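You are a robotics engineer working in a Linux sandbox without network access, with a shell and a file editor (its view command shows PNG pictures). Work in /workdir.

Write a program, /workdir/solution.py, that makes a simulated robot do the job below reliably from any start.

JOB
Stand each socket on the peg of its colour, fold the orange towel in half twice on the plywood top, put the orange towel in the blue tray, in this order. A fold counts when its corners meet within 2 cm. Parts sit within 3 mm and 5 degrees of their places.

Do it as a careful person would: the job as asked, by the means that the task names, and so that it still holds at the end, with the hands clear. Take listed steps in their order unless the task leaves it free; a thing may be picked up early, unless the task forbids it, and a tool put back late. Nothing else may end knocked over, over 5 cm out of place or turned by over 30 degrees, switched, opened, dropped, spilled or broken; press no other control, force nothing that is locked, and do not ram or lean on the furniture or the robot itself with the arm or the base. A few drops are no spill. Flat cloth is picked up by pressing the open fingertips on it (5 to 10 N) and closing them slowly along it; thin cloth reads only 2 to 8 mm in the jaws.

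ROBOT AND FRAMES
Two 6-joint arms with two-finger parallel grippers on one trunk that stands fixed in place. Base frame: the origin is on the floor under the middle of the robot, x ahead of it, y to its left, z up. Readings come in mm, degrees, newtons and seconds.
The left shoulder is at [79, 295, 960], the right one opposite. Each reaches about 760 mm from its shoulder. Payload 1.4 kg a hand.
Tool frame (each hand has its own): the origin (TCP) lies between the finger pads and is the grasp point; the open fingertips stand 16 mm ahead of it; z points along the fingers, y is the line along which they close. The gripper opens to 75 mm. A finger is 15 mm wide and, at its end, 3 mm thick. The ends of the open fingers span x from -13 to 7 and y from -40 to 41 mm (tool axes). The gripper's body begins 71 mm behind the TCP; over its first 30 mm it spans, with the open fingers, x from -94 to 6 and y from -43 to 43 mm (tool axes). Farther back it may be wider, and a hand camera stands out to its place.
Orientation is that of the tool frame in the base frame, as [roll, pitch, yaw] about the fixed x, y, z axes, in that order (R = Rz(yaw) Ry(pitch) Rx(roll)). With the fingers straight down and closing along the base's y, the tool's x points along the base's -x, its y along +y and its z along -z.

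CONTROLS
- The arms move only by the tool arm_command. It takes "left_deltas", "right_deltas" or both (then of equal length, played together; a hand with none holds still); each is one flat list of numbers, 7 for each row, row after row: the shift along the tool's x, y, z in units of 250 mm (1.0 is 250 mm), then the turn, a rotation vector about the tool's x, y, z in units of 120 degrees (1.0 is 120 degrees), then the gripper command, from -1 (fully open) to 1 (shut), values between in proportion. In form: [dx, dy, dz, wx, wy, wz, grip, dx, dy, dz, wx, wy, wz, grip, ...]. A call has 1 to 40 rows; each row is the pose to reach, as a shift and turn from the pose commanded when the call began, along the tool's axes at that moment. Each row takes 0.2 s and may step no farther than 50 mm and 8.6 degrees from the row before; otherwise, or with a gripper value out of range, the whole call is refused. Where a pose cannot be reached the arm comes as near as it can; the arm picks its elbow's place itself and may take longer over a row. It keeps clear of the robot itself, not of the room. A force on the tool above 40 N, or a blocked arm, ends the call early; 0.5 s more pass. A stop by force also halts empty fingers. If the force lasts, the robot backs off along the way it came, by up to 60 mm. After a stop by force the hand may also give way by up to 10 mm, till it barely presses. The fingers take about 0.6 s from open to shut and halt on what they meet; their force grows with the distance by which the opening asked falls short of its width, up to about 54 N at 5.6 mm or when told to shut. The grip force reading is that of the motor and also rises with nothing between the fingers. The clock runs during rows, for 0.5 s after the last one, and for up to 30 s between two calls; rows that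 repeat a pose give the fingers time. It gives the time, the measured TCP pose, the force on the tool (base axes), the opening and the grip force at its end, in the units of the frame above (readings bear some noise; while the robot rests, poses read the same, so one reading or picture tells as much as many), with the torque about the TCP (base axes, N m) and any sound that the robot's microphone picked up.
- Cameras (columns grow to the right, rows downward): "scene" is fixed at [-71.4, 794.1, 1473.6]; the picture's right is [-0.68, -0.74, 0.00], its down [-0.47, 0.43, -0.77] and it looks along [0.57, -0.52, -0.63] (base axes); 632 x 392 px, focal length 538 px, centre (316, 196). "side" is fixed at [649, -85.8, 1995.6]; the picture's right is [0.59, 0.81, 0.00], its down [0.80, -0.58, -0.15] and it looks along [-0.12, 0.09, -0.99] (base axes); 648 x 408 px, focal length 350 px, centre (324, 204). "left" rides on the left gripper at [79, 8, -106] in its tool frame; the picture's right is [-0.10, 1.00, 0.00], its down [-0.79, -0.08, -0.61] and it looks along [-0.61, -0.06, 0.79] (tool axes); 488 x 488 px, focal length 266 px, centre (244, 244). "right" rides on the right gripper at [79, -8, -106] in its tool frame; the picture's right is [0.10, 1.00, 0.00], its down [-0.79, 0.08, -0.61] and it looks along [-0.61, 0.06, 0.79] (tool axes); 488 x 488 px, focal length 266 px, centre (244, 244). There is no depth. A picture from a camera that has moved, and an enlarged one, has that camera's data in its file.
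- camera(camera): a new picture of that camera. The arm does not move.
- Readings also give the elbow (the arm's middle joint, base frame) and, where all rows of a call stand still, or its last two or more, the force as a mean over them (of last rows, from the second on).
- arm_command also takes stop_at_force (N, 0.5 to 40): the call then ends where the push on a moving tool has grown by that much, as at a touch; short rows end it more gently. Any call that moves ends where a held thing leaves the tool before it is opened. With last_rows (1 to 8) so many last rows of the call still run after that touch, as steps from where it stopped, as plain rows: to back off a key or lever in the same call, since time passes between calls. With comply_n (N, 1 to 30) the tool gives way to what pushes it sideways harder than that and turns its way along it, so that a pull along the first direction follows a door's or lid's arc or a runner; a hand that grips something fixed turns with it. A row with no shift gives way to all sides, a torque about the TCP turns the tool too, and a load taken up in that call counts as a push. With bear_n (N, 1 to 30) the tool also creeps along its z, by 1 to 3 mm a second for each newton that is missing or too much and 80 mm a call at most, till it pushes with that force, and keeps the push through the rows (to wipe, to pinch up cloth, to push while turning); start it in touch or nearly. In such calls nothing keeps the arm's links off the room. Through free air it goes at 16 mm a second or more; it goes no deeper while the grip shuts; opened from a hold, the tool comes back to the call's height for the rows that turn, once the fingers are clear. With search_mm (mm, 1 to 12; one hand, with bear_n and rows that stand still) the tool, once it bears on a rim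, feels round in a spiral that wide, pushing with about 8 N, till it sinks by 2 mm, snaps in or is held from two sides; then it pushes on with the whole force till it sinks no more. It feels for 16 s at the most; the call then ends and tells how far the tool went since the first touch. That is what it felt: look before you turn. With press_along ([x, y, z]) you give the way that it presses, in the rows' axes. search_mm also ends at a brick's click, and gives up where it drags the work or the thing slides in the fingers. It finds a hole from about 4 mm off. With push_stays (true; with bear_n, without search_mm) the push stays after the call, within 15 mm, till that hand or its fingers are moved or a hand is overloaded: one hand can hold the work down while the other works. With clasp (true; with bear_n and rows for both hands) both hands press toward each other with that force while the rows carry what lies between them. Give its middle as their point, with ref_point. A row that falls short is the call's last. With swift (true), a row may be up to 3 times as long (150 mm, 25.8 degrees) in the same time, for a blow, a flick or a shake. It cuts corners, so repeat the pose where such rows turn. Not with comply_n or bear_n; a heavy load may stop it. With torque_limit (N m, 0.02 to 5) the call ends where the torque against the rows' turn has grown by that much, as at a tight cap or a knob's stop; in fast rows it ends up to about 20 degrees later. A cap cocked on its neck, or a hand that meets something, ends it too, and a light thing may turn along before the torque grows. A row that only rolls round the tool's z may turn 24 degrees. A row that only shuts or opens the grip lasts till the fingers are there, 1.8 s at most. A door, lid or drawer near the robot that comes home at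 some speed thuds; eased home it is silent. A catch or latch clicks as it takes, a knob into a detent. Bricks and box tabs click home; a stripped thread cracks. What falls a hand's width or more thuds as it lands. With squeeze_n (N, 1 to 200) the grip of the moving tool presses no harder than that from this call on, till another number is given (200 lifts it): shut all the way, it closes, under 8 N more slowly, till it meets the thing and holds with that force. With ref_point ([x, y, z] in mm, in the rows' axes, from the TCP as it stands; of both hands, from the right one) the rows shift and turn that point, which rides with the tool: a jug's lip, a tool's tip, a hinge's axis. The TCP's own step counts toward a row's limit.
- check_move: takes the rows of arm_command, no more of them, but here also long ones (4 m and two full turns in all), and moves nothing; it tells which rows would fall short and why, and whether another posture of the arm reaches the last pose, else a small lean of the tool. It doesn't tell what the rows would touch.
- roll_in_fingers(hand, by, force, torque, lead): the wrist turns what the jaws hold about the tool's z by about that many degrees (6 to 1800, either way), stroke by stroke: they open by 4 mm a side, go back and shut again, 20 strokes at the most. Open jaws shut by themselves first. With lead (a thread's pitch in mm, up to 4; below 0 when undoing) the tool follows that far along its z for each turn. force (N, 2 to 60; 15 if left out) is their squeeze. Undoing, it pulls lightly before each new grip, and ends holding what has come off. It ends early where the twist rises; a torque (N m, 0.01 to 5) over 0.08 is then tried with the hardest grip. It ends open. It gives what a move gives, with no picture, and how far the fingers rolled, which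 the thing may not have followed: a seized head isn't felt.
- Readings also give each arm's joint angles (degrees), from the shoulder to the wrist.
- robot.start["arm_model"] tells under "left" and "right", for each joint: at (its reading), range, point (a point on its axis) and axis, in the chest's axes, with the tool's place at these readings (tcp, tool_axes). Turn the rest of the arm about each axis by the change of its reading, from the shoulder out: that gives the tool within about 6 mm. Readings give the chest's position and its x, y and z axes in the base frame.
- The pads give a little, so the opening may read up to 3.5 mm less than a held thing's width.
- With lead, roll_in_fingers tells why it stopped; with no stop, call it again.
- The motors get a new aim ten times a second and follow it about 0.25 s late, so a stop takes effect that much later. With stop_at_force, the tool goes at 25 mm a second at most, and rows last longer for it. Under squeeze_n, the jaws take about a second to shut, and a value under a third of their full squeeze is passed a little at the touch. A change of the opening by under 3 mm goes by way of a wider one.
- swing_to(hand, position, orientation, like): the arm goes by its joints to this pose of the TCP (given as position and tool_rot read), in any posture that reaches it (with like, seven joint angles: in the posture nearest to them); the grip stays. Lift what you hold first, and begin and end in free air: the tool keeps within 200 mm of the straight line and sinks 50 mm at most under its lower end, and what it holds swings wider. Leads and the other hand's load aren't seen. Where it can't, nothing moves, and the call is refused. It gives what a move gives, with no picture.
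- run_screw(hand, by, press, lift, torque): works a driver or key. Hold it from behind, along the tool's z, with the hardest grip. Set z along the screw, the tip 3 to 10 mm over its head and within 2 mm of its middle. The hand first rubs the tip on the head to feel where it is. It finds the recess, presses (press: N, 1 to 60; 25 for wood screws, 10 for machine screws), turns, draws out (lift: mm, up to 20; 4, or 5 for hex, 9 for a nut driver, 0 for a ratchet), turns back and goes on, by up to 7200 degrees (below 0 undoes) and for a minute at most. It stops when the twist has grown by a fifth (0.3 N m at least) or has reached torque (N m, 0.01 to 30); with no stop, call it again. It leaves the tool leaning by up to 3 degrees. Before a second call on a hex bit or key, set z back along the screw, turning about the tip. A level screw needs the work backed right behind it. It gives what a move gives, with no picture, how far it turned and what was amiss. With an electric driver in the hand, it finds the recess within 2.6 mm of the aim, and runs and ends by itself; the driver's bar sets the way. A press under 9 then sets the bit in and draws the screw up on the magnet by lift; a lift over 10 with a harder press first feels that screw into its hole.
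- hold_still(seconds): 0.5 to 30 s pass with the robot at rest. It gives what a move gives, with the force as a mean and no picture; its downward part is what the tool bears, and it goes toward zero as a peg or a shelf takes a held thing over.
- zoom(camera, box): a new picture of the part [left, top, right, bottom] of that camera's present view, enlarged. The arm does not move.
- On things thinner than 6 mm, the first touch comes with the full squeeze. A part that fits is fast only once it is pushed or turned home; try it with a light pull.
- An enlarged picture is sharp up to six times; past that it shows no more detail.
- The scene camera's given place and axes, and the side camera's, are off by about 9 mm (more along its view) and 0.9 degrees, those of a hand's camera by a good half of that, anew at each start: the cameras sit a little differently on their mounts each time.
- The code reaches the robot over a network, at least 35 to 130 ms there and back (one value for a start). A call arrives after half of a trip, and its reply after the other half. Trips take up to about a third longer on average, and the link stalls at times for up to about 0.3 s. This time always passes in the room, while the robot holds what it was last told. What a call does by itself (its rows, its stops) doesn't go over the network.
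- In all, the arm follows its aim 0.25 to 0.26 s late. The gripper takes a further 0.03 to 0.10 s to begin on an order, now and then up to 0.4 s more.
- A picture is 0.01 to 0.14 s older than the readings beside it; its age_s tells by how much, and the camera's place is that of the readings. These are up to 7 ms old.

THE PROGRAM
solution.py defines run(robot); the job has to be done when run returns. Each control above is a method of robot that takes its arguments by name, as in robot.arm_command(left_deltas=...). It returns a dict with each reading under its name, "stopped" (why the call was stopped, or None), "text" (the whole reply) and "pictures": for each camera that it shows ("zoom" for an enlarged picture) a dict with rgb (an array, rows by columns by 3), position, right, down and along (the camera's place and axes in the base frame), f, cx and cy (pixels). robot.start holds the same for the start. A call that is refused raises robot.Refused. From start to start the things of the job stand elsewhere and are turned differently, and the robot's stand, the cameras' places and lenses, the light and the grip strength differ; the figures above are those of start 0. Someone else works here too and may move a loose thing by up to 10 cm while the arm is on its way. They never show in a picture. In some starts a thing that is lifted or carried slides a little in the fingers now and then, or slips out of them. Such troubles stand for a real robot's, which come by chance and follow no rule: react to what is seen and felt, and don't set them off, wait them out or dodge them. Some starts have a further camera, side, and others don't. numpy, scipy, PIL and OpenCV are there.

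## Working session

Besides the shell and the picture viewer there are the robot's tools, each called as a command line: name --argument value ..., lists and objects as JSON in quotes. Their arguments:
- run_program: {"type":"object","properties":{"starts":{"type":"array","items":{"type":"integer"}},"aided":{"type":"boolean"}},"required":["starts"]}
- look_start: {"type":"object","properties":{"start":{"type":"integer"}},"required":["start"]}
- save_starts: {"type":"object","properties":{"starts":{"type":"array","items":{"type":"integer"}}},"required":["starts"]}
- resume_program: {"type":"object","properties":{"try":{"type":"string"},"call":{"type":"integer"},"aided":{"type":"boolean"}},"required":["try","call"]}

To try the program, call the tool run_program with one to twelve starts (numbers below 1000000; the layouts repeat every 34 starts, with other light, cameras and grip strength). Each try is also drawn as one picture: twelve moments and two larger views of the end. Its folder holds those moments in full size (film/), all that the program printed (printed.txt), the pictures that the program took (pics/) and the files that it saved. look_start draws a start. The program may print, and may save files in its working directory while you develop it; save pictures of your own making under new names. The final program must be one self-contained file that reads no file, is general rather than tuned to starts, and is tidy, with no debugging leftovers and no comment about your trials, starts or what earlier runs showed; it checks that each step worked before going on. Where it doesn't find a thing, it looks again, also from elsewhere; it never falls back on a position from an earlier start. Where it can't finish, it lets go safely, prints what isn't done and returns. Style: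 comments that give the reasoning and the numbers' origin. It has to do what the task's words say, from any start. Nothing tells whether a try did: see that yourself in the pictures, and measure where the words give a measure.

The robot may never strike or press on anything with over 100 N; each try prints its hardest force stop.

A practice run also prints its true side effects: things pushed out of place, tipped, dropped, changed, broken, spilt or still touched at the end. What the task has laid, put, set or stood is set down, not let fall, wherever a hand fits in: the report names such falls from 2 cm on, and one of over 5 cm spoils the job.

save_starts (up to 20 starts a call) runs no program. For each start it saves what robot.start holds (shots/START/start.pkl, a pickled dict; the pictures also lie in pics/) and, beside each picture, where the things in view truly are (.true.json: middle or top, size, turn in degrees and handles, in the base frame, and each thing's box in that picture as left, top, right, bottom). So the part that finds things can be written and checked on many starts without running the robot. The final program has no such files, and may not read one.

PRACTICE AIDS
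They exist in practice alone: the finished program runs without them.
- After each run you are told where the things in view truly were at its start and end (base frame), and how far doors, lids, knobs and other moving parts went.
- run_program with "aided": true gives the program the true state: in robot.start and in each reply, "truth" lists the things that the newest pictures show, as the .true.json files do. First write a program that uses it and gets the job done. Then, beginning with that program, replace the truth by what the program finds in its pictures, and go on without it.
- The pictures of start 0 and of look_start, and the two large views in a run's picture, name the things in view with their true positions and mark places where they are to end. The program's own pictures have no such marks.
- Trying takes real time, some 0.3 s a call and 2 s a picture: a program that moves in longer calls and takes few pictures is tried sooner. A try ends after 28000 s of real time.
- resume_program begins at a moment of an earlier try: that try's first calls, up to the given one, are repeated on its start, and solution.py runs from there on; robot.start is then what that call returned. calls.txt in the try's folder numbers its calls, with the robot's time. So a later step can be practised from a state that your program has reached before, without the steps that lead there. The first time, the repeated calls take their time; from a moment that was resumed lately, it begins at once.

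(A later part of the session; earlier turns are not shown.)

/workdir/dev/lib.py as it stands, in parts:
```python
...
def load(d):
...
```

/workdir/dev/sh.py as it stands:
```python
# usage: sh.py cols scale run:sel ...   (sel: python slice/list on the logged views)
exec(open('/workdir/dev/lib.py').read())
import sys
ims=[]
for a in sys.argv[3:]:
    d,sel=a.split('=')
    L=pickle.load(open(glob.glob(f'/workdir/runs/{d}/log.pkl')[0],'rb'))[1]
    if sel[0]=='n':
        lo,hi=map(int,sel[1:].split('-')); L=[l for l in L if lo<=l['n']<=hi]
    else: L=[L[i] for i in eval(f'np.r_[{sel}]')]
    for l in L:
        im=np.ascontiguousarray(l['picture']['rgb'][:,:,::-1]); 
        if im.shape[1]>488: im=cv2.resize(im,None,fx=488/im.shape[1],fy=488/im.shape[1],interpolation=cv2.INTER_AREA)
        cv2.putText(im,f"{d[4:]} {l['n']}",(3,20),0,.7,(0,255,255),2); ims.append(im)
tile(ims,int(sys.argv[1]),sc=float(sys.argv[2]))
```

View /workdir/view/a.png

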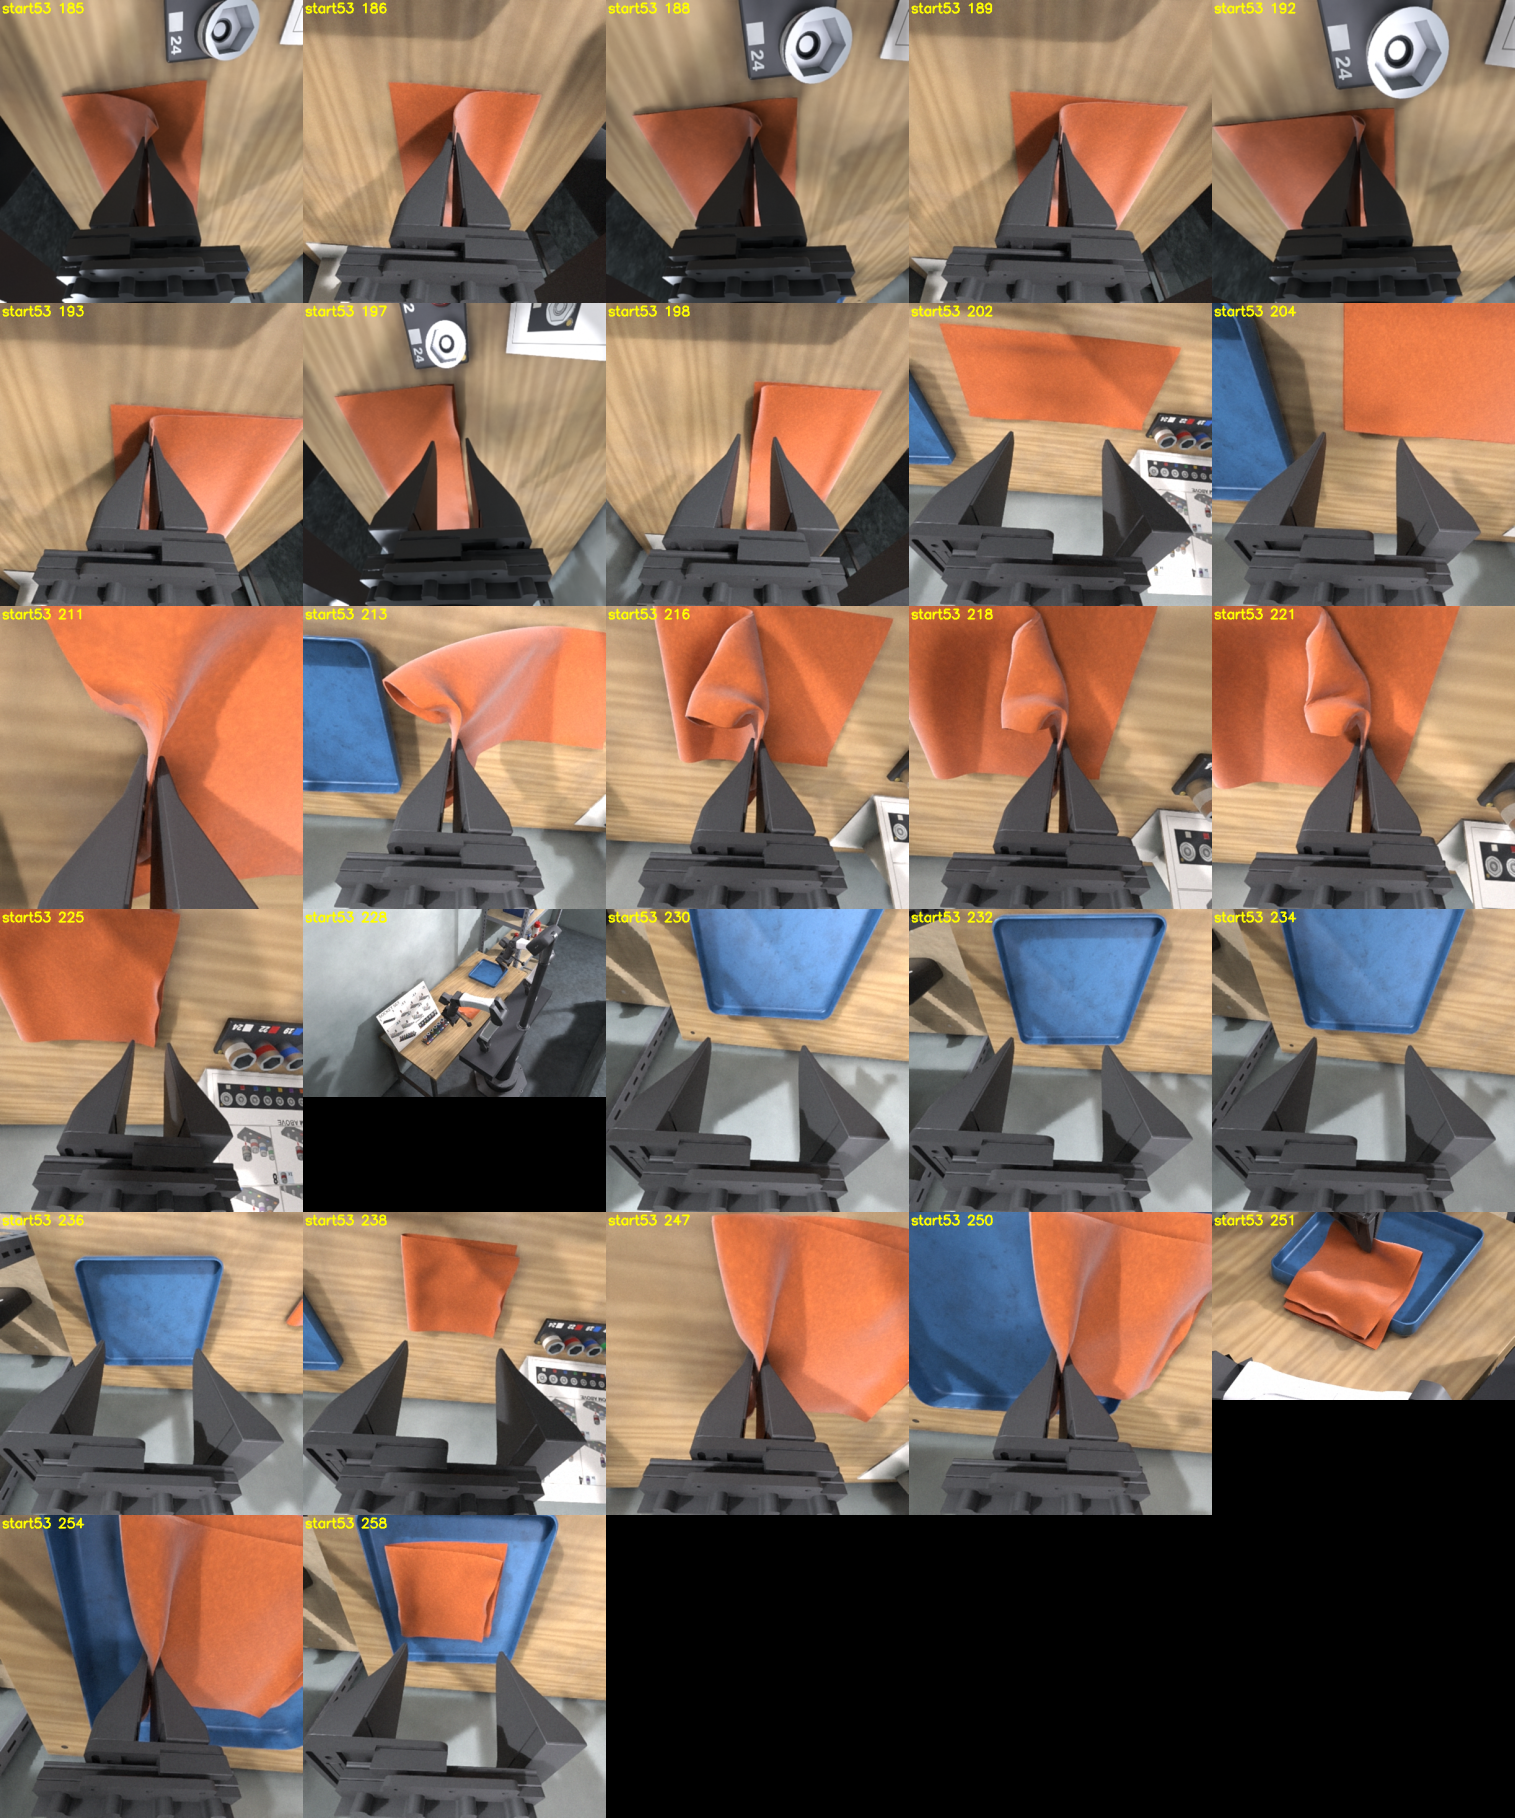

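```bash
cd /workdir && python3 dev/sh.py 6 .5 012_start36=n193-199 012_start36=n212-214 012_start40=n212-229 012_start59=n209-222 012_start46=n209-223; python3 - <<'EOF'
import pickle
for s,ns in((39,(221,223,224,248,249)),(36,(247,248))):
    for c in pickle.load(open(f'runs/012_start{s}/calls.pkl','rb')):
        if c[0] in ns and 't' in c[3]: r=c[3]; print(s,c[0],c[1],r['right_position'],r['right_joint angles'],r['right_ft_force'])
EOF
grep -A22 ' cal ' runs/012_start36/out.txt | tr -s ' ' | cut -c1-130; grep -h -A8 'GAP fold1' runs/012_start40/out.txt | tr -s ' '
```

```text
39 221 arm_command [453.1, 94.0, 862.9] [42.0, 68.7, 0.0, 24.7, 69.4, 90.4, 45.0] [-6.3, -4.5, -1.1]
39 223 hold_still [429.4, 74.5, 808.9] [42.1, 71.4, 0.0, 30.7, 69.9, 90.2, 45.1] [6.3, 5.7, -0.4]
39 224 arm_command [285.7, -355.9, 998.9] [-9.8, -15.4, 0.0, 113.3, 64.5, 93.6, -8.4] [3.7, 1.1, 3.2]
39 249 arm_command [574.2, -500.7, 800.0] [-18.1, 73.3, 0.0, 29.5, 62.1, 92.9, -30.9] [2.6, -0.7, 1.0]
36 247 arm_command [556.7, -36.0, 767.1] [23.9, 80.4, 0.0, 22.9, 63.3, 88.0, 50.8] [-3.7, -1.1, 11.4]
36 248 arm_command [541.8, -43.0, 752.0] [23.8, 80.6, 0.0, 25.7, 64.1, 87.7, 50.7] [6.4, 2.1, 1.3]
161 cal [2, 2, 2, 2, 2, 1, 1] [ -0. -0.1 0. 3. 0.5 4.5 -12.1 -0.9 13.3 0. 0.2 -0.1 -4.4] 1.86
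169 towel [356. 310. 356. 310.] 111098
175 touch [-2.1 0.6 0.7] 0.09 [ 1.2 -1.1 10.1]
176 pinch left 2.4 [2.8 1.8 0.8]
181 touch [-3.5 0.8 -3.6] 0.25 [1.3 0.5 6.5]
182 pinch right 2.4 [-6.7 -1. -3.5]
186 far left 2.4 [-23.1 -1.8 0. ]
187 far right 2.4 [-23.5 5.3 0. ]
189 far left 2.4 [ 1.3 -0.3 0. ]
190 far right 2.4 [ 1. -0.3 0. ]
191 laid [ 1.5 -0.6 8.4] [-2.8 -0.3 9.2]
192 laid [[503, 205, 744], [499, -158, 742], [551, -166, 736], [537, 207, 736]] 762.0
201 GAP fold1 [24 -4 11] [11 6 8] [537 207 736] 0.51 756.0
203 towel [368. 160. 356. 170.] 57176
205 corner [14.1 0.9 0. ]
211 touch [-0.9 0.3 -2.4] 0.96 [-4.9 -1.2 4.8]
212 pinch right 2.7 [-2.9 -2.3 -2.5]
215 w 2.7
216 lifted [[601, 133, 747], [531, -143, 901], [591, -198, 736], [539, 172, 736]] 912.0
218 far right 2.7 [25.3 -3.6 0. ]
220 far right 2.7 [2.6 2.4 0. ]
221 laid [-0.8 -1.7 4.9]
222 laid [[605, 135, 747], [548, 84, 763], [633, -113, 736], [542, 175, 736]] 775.0
208 GAP fold1 [ 0 -4 14] [-7 2 16] [575 106 736] 0.51 753.0
210 towel [383. 162. 379. 157.] 60724
212 corner [-7.8 6.6 0. ]
216 touch [-1.8 0.3 -0.2] -0.06 [-1.7 0.2 9.1]
217 pinch right 10.1 [-2.6 2.6 0.1]
220 w 9.9
221 lifted [[579, 32, 742], [541, -282, 887], [593, -314, 736], [563, 56, 736]] 889.0
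223 far right 9.9 [8.6 8.9 0. ]
225 far right 9.9 [1.4 0.7 0. ]
```

View /workdir/view/a.png

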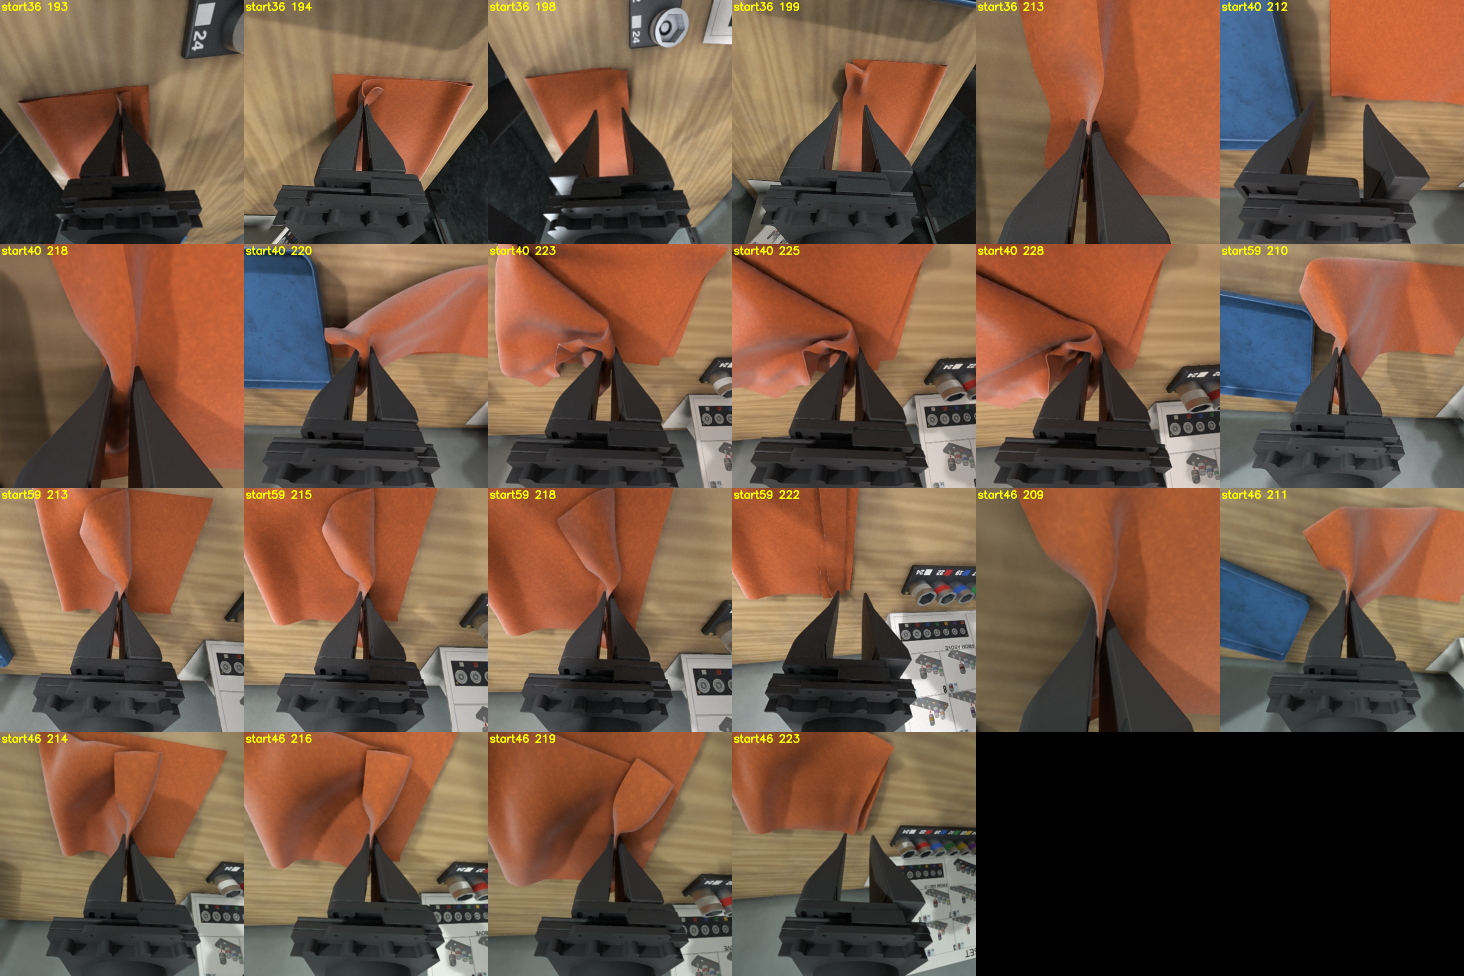

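```bash
cd /workdir && ls src dev && cat src/a_head.py src/b_arm.py src/c_view.py
```

```text
dev:
ba.pkl
ba.py
ba2.py
ba3.py
base.py
c1.py
c2.py
c3.py
c4.py
c5.py
c6.py
cal.pkl
dbg.py
e1.py
e10.py
e2.py
e3.py
e4.py
e5.py
e6.py
e7.py
e8.py
e9.py
ed.py
f1.py
g.pkl
k1.py
k2.py
k3.py
k4.py
k5.py
lib.py
mk.sh
mock.py
mont.py
offs.pkl
s1.py
sh.py
summ.py
t1.py
t2.py
t3.py
tile.py
v1.py
v2.py
vis.py

src:
a_head.py
b_arm.py
c_view.py
d_towelview.py
e_rig.py
f_survey.py
g_cloth.py
h_sockets.py
i_towel.py
"""Stand seven sockets on their pegs, fold a towel twice and lay it in a tray."""
import cv2
import numpy as np
from scipy.optimize import least_squares
from scipy.spatial.transform import Rotation

TABLE = 735.0
COLOURS = ("orange", "purple", "yellow", "green", "blue", "red", "white")
HUE = {"orange": (22, 8, .62), "purple": (280, 28, .33), "yellow": (46, 9, .62),
       "green": (125, 40, .3), "blue": (223, 20, .33), "red": (2, 10, .55)}
RADIUS = np.array([10.9, 10.9, 11.4, 12.2, 13.6, 15.3, 16.7])
HEIGHT = 38.0
BAND = (16.0, 28.3)
RAIL_TOP = TABLE + 12.3
PEG_TOP = RAIL_TOP + 15
PEG_Y = np.array([106.8, 72.6, 37.0, 0.0, -38.4, -78.2, -119.4])
LABEL_FROM_PEG = np.array([-30.5, 8.0])
LABEL_HALF = 6.1

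X, Y, Z = np.eye(3)


class Trouble(Exception):
    """A step cannot be finished."""


def unit(v):
    return v / (np.linalg.norm(v, axis=-1, keepdims=True) + 1e-12)


def length(v):
    return np.linalg.norm(v, axis=-1)


def turn(vector):
    """Rotation matrix of a rotation vector in degrees."""
    return cv2.Rodrigues(np.radians(np.asarray(vector, float)))[0]


def turn_vector(matrix):
    return Rotation.from_matrix(matrix).as_rotvec(degrees=True)


def bearing(v):
    return np.degrees(np.arctan2(v[1], v[0]))


def wrap(angle, period=360):
    return (angle + period / 2) % period - period / 2


def at_height(point, z):
    return np.array([point[0], point[1], z], float)


def hand_axes(heading, lean, roll=0):
    """Tool axes: fingers down, leaning forward along `heading`, rolled about themselves."""
    return turn(heading * Z) @ turn((180 - lean) * Y) @ turn(roll * Z)


# ---------------------------------------------------------------- one arm

JOINTS = [0, 1, 3, 4, 5, 6]             # the third of the seven readings is a dummy
# Degrees per joint. FRICTION is how far a moving joint trails its command (a first guess,
# learnt on the way); PLAY is how far the link then trails the motor's reading.
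FRICTION = np.array([.2, .85, .65, .7, .52, .45])
PLAY = np.array([.14, 0, 0, 0, .06, .06])
SAG = np.array([0, .0014, 0, 0, 0, 0])  # degrees per mm of reach: the shoulder bends unread
STIFFNESS = np.array([1.4, 1.4, 1.4, .6, .18, .18])     # N m per degree off the aim


class Arm:
    """Kinematics of one arm, with what is known of its errors and its friction."""

    def __init__(self, start, name):
        self.name, self.side = name, 1 if name == "left" else -1
        model, chest = start["arm_model"][name], np.array(start["chest position"])
        self.zero, self.limits, points, axes = (
            np.array(model[key])[JOINTS] for key in ("at", "range", "point", "axis"))
        self.points, self.axes = points + chest, unit(axes)
        self.base = self.points[0]
        self.tcp = np.array(model["tcp"]) + chest
        self.tool = Rotation.from_matrix(np.array(model["tool_axes"]).T).as_matrix()
        picture = start["pictures"][name]
        self.lens = self.tool.T @ (picture["position"] - self.tcp)
        self.lens_axes = self.tool.T @ np.array([picture[k] for k in ("right", "down", "along")]).T
        self.set_errors(np.zeros(13))
        self.friction = FRICTION.copy()
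        self.way = np.zeros(6)          # from -1 to 1: against which side friction holds
        self.grip = -1.0
        self.read(start)
        self.aim = self.joints.copy()

    def read(self, reply):
        """Take in a reply. The joints come from the tool's pose, which has more digits."""
        axes = Rotation.from_euler("xyz", reply[self.name + "_tool_rot"], degrees=True).as_matrix()
        rough = np.array(reply[self.name + "_joint angles"])[JOINTS]
        self.joints = self.solve(np.array(reply[self.name + "_position"]), axes, rough, -3)[0]
        self.width = reply[self.name + "_gripper_width"]
        self.force = np.array(reply[self.name + "_ft_force"])

    def forward(self, joints):
        """Tool place, tool axes and Jacobian (mm and degrees per degree) of an ideal arm."""
        rotation, shift, points, axes = np.eye(3), np.zeros(3), [], []
        for point, axis, angle in zip(self.points, self.axes, joints - self.zero):
            points.append(rotation @ point + shift)
            axes.append(rotation @ axis)
            rotation = rotation @ turn(axis * angle)
            shift = points[-1] - rotation @ point
        place, axes = rotation @ self.tcp + shift, np.array(axes)
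        return place, rotation @ self.tool, np.vstack([np.radians(np.cross(axes, place - points)).T, axes.T])

    def solve(self, place, axes, joints, margin=0):
        """Joints of an ideal arm for this pose, and whether they reach it."""
        weight = np.array([1, 1, 1, 4, 4, 4])           # a degree counts like 4 mm
        for _ in range(25):
            here, frame, jacobian = self.forward(joints)
            error = np.r_[place - here, turn_vector(axes @ frame.T)] * weight
            if abs(error).max() < .02:
                return joints, True
            jacobian *= weight[:, None]
            step = np.linalg.solve(jacobian.T @ jacobian + .01 * np.eye(6), jacobian.T @ error)
            joints = np.clip(joints + step * min(1, 25 / abs(step).max()),
                             self.limits[:, 0] + margin, self.limits[:, 1] - margin)
        return joints, False

    def set_errors(self, errors):
        """Six joint offsets, the camera's shift and turn on its mount, and a height offset.

        The readings are right about the tool's place in the start posture, however askew
        the wrist is, so what the offsets would add there is taken off everywhere.
        """
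        self.errors = errors
        self.shift = self.tcp - self.forward(self.zero + errors[:6])[0] + errors[12] * Z

    def true_pose(self, joints, way):
        place, axes, _ = self.forward(joints + self.bend(self.forward(joints)[0]) - PLAY * way)
        return place + self.shift, axes

    def bend(self, place):
        """True joint angles less their readings."""
        return self.errors[:6] + SAG * (length((place - self.base)[:2]) - 400)

    def joints_for(self, place, axes, near=None, margin=1):
        """The readings at which the tool truly has this pose, and whether it can."""
        bend = self.bend(place)
        if near is None:
            near = np.array([-self.side * bearing(place - self.base), 35, 85, 40, 90, 0])
        joints, reached = self.solve(place - self.shift, axes, near + bend, -8)
        within = np.clip(joints - bend, self.limits[:, 0] + margin, self.limits[:, 1] - margin)
        return within, reached and np.allclose(within, joints - bend) and within[2] > 3 * margin

    def reaches(self, place, axes):
        return self.joints_for(place, axes, margin=5)[1]

    def pose(self):
        """Where the tool truly is."""
        return self.true_pose(self.joints, self.way)

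    def mount(self):
        return self.lens + self.errors[6:9], turn(self.errors[9:12]) @ self.lens_axes

    def camera(self, joints, way):
        (place, axes), (lens, lens_axes) = self.true_pose(joints, way), self.mount()
        return place + axes @ lens, axes @ lens_axes


# ---------------------------------------------------------------- pictures

class View:
    """A picture together with the place and axes of its camera."""

    def __init__(self, picture, arm=None):
        self.rgb = cv2.GaussianBlur(picture["rgb"].astype(np.float32), (0, 0), 0.7)
        self.hsv = cv2.cvtColor(self.rgb / 255, cv2.COLOR_RGB2HSV)
        self.f = picture["f"]
        self.centre = np.array([picture["cx"], picture["cy"]]) - 0.5   # of pixel middles
        self.size = np.array(self.rgb.shape[1::-1])
        self.place = np.array(picture["position"], float)
        self.axes = np.array([picture[k] for k in ("right", "down", "along")], float).T
        self.arm = arm
        if arm:
            self.joints, self.way = arm.joints.copy(), arm.way.copy()
            self.update()

    def update(self):
        """Place a hand camera by the arm's present calibration."""
        self.place, self.axes = self.arm.camera(self.joints, self.way)

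    def project(self, points, pose=None):
        place, axes = pose or (self.place, self.axes)
        local = (np.asarray(points) - place) @ axes
        return local[..., :2] / np.maximum(local[..., 2:], 1) * self.f + self.centre

    def ray(self, pixels):
        flat = (np.asarray(pixels, float) - self.centre) / self.f
        return np.concatenate([flat, np.ones(flat.shape[:-1] + (1,))], -1) @ self.axes.T

    def cast(self, pixels, z):
        """Where the pixels' rays meet the level z."""
        ray = self.ray(pixels)
        return self.place + ray * (z - self.place[2]) / np.minimum(ray[..., 2:], -1e-3)

    def shows(self, pixels, margin=2):
        return ((pixels > margin) & (pixels < self.size - 1 - margin)).all(-1)

    def sample(self, image, pixels, how=cv2.INTER_LINEAR):
        grid = pixels.reshape(len(pixels), -1, 2).astype(np.float32)
        found = cv2.remap(image, grid, None, how, borderMode=cv2.BORDER_REPLICATE)
        return found.reshape(pixels.shape[:-1] + image.shape[2:])

    def likeness(self, colour):
        """From 0 to 1 for each pixel: how well it matches a band's or label's colour."""
        hue, saturation, value = cv2.split(self.hsv)
        if colour == "white":
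            return np.clip((.3 - saturation) / .08, 0, 1) * np.clip((value - .3) / .1, 0, 1)
        middle, spread, least = HUE[colour]
        return (np.clip(2.5 - 2 * np.abs(wrap(hue - middle)) / spread, 0, 1)
                * np.clip(.5 + (saturation - least) / .12, 0, 1) * np.clip((value - .1) / .06, 0, 1))

    def edges(self, points, along, outward, tint, reach):
        """Find a model's edges to a fraction of a pixel.

        Across each projected edge point, look within `reach` pixels for the steepest
        outward fall of the colour `tint`. Gives pixels, their normals, and which count.
        """
        pixels = self.project(points)
        tangent = unit(self.project(points + .05 * along) - pixels)
        normal = tangent[:, ::-1] * [1, -1]
        normal *= np.sign(((self.project(points + .05 * outward) - pixels) * normal).sum(1))[:, None]
        steps = np.arange(-reach - .5, reach + .51, .25)
        line = pixels[:, None] + steps[:, None] * normal[:, None]
        profile = sum(self.sample(self.rgb, line + side * tangent[:, None], cv2.INTER_CUBIC)
                      for side in (-1, 0, 1)) / 3
        profile = (profile * np.broadcast_to(tint, points.shape)[:, None]).sum(2)
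        fall, steps = profile[:, :-4] - profile[:, 4:], steps[2:-2]
        peak = np.argmax(fall * np.exp(-.3 * (steps / reach) ** 2), 1)
        height = fall[np.arange(len(peak)), peak]
        weight = np.clip(fall - .6 * height[:, None], 0, None) * (abs(steps - steps[peak, None]) < 2) + 1e-9
        offset = (weight * steps).sum(1) / weight.sum(1)
        good = (height > 4) & (peak > 0) & (peak < len(steps) - 1) & self.shows(pixels, reach)
        return pixels + offset[:, None] * normal, normal, good


def robust_fit(residuals, start, prior, scale, rounds=4):
    """Gauss-Newton that gives outliers little say; `prior(x)` is in standard deviations."""
    x = np.array(start, float)
    for _ in range(rounds):
        weight = 1 / (1 + (residuals(x) / scale) ** 2) / scale

        def weighted(v):
            return np.r_[residuals(v) * weight, prior(v)]
        now = weighted(x)
        slope = np.array([(weighted(x + 1e-3 * e) - now) / 1e-3 for e in np.eye(len(x))]).T
        x -= np.linalg.lstsq(slope, now, rcond=None)[0]
    return x


# ---------------------------------------------------------------- the rail

class Rail:
    """The peg rail, given by its middle peg's x and y and its turn."""

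    def __init__(self, pose):
        self.pose = np.array(pose, float)
        self.axes = turn(pose[2] * Z)
        self.pegs = at_height(pose, RAIL_TOP) + np.outer(PEG_Y, self.axes[:, 1])
        self.labels = self.pegs + self.axes[:, :2] @ LABEL_FROM_PEG


def label_spots(view):
    """Patches of a label's colour and about its size, with black around them."""
    spots = []
    value = view.hsv[..., 2]
    for index, colour in enumerate(COLOURS[:-1]):       # white is too like the numerals
        count, patches, stats, middles = cv2.connectedComponentsWithStats(
            (view.likeness(colour) > .5).astype(np.uint8))
        for k in np.flatnonzero(stats[1:count, 4] >= 6) + 1:
            here, right, down = view.cast(middles[k] + [[0, 0], [1, 0], [0, 1]], RAIL_TOP)
            area = stats[k, 4] * length(np.cross(right - here, down - here))
            if 50 < area < 400:
                patch = (patches == k).astype(np.uint8)
                around = cv2.dilate(patch, np.ones((7, 7))) > cv2.dilate(patch, np.ones((3, 3)))
                if np.median(value[around]) < .85 * np.median(value[patch > 0]):
                    spots.append((index, here))
    return spots


def label_middle(view, guess, axes):
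    """The pixel at the middle of the square label near `guess`, or None if it is hidden."""
    sides = [(sign * axes[:, k], axes[:, 1 - k]) for k in (0, 1) for sign in (1, -1)]
    outward, along = (np.repeat([side[k] for side in sides], 5, 0) for k in (0, 1))
    outline = LABEL_HALF * (outward + along * np.tile(np.linspace(-.6, .6, 5), 4)[:, None])
    per_mm = view.f / length(guess - view.place)
    fit = np.zeros(5)                   # shift in x and y; growth and shear by blur and camera error

    def model(v):
        return guess + at_height(v, 0) + outline @ [[1 + v[2], v[4], 0], [v[4], 1 + v[3], 0], Z]
    for reach in (3, 1.5):
        tint = unit(view.sample(view.rgb, view.project([guess + at_height(fit, 0)]))[0])
        found, normal, good = view.edges(model(fit), along, outward, tint, max(2, reach * per_mm))

        def misfit(v):
            return ((view.project(model(v)) - found) * normal).sum(1) * good
        fit = robust_fit(misfit, fit, lambda v: v / [5, 5, .1, .1, .05], reach * per_mm / 3)
    agree = (good & (abs(misfit(fit)) < max(.6, .5 * per_mm))).reshape(4, 5).sum(1)
    if agree.min() >= 2 and agree.sum() >= 14 and abs(fit[2:4]).max() < .27:
        return view.project(guess + at_height(fit, 0))
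    return None


def find_labels(view):
    """The rail's labels as {colour index: pixel}; empty if fewer than three are seen.

    Two patches fix a row; the row that most patches fit, at the true scale, is the
    rail. The leaflet prints the same row smaller, and with no wood in front of it.
    """
    spots = label_spots(view)
    best, best_score = None, 2
    for i, first in spots:
        for j, second in spots:
            step = (first - second) / (PEG_Y[i] - PEG_Y[j] + 1e-9)
            if j <= i or not .78 < length(step) < 1.25:
                continue
            row = first + np.outer(PEG_Y - PEG_Y[i], step)
            matched = {k: p for k, p in spots if length(p - row[k]) < 5}
            score = len(matched) - 4 * abs(length(step) - 1)
            if score > best_score and np.median(
                    view.sample(view.hsv, view.project(row + 32 * np.cross(Z, step)))[:, 1]) > .25:
                best, best_score = (row, matched, unit(step)), score
    if best is None:
        return {}
    row, matched, along = best
    axes = np.array([np.cross(along, Z), along, Z]).T
    found = {k: label_middle(view, matched.get(k, row[k]), axes) for k in range(len(COLOURS))}
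    found = {k: pixel for k, pixel in found.items() if pixel is not None}
    return found if len(found) >= 3 else {}


def rail_from(view, labels):
    """The rail that puts its labels where this view shows them."""
    points = view.cast(list(labels.values()), RAIL_TOP)
    along, middle = np.polyfit(PEG_Y[list(labels)], points[:, :2], 1)
    yaw = bearing(along) - 90
    return Rail([*(middle - turn(yaw * Z)[:2, :2] @ LABEL_FROM_PEG), yaw])


# ---------------------------------------------------------------- sockets in pictures

# A socket's flank mirrors the wood, so only its flat end and its band show well. Blue
# less 0.4 red is near zero on wood, towel and dark things, and high on bare steel.
STEEL = np.array([-.4, 0, 1], np.float32)


def spokes(view, foot, axis, angles):
    """Unit vectors round a socket's axis; angle 0 faces the camera."""
    sight = view.place - foot
    facing = unit(sight - (sight * axis).sum(-1, keepdims=True) * axis)
    a = np.radians(angles)[:, None]
    return np.cos(a) * facing[..., None, :] + np.sin(a) * np.cross(axis, facing)[..., None, :]


def flank(view, foot, axis, radius, heights):
    """Pixels on the near side of one or many sockets, at these heights over the foot."""
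    around = radius * spokes(view, foot, axis, np.linspace(-50, 50, 7))
    return view.project(np.concatenate(
        [(foot + h * axis)[..., None, :] + around for h in heights], -2))


def ring_scores(view, middle, half, radii):
    """How much each place round `middle` looks like a steel disc's centre, per radius.

    The picture is laid out on the level of `middle` at 1 mm a cell, where the end of a
    standing socket is a true circle. Gives the cells' places and scores up to 1.
    """
    pad = 19
    xs, ys = (middle[k] + np.arange(-half[k] - pad, half[k] + pad + 1.) for k in (0, 1))
    cells = np.stack(np.meshgrid(xs, ys, [middle[2]]), -1)[:, :, 0]
    pixels = view.project(cells)
    steel = view.sample(view.rgb @ STEEL, pixels)
    inner = np.s_[pad:-pad, pad:-pad]
    size, centre = steel[inner].shape[::-1], (np.array(steel.shape[::-1]) - 1) / 2
    angles = np.linspace(0, 2 * np.pi, 20, endpoint=False)
    scores = []
    for radius in radii:
        falls = [cv2.getRectSubPix(steel, size, tuple(centre + (radius - 1) * way))
                 - cv2.getRectSubPix(steel, size, tuple(centre + (radius + 1.3) * way))
                 for way in np.c_[np.cos(angles), np.sin(angles)]]
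        scores.append(np.clip(np.array(falls) / 16, -1, 1).mean(0))
    return cells[inner], np.array(scores) * view.shows(pixels[inner])


def fit_socket(view, index, foot, axis, slack):
    """Fit a socket's end and band to the picture's edges.

    `slack` is how far off the guess may be: mm in x, y and z, degrees about x, y and z.
    Gives the foot, the axis and the share of the edges that agree.
    """
    radius, pivot = RADIUS[index], foot + 28 * axis
    per_mm = view.f / length(pivot - view.place)
    whole = spokes(view, foot, axis, np.arange(0, 360, 10))
    near = spokes(view, foot, axis, np.arange(-70, 71, 10))
    band, steel = (np.median(view.sample(view.rgb, flank(view, foot, axis, radius, h)), 0)
                   for h in ((21, 26), (12, 34)))
    parts = [(near, BAND[0], -axis, unit(band - steel)), (near, BAND[1], axis, unit(band - steel))]
    for height, out in ((HEIGHT, axis), (0, -axis)):
        if unit(view.place - foot - height * axis) @ out > .12:
            parts.append((whole, height, whole, STEEL))
    points = np.vstack([foot + h * axis + radius * ring for ring, h, _, _ in parts]) - pivot
    along = np.vstack([np.cross(axis, part[0]) for part in parts])
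    outward, tint = (np.vstack([np.broadcast_to(part[k], part[0].shape) for part in parts])
                     for k in (2, 3))

    def model(v):
        return pivot + v[:3] + points @ turn(v[3:]).T
    fit = np.zeros(6)
    for reach in (2, 1.2, .8):
        found, normal, good = view.edges(model(fit), along, outward, tint, max(1.75, reach * per_mm))

        def misfit(v):
            return ((view.project(model(v)) - found) * normal).sum(1) * good
        fit = robust_fit(misfit, fit, lambda v: v / slack, max(.5, reach * per_mm / 3))
    agree = np.mean(good & (abs(misfit(fit)) < max(.7, .35 * per_mm)))
    axis = turn(fit[3:]) @ axis
    return pivot + fit[:3] - 28 * axis, axis, agree


def standing_sockets(view, middle, half):
    """Sockets that stand on the table within `half` of `middle`: {colour index: (foot, score)}."""
    radii = np.array([10.5, 11.5, 13, 14.6, 16])
    cells, scores = ring_scores(view, at_height(middle, TABLE + HEIGHT), half, radii)
    score = scores.max(0).astype(np.float32)
    peaks = (score > .6) & (score == cv2.dilate(score, np.ones((19, 19))))
    likeness = [view.likeness(colour) for colour in COLOURS]
    found = {}
    for row, column in zip(*np.nonzero(peaks)):
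        foot, radius = at_height(cells[row, column], TABLE), radii[scores[:, row, column].argmax()]
        band, steel = (flank(view, foot, Z, radius, h) for h in ((22, 25), (10,)))
        match = np.array([view.sample(like, band).mean() - .7 * view.sample(like, steel).mean()
                          for like in likeness]) * (abs(RADIUS - radius) < 2.3)
        index = int(match.argmax())
        merit = score[row, column] * match[index]
        if match[index] > .4 and view.shows(band).all() and merit > found.get(index, (0, 0))[1]:
            found[index] = foot, merit
    return found
```

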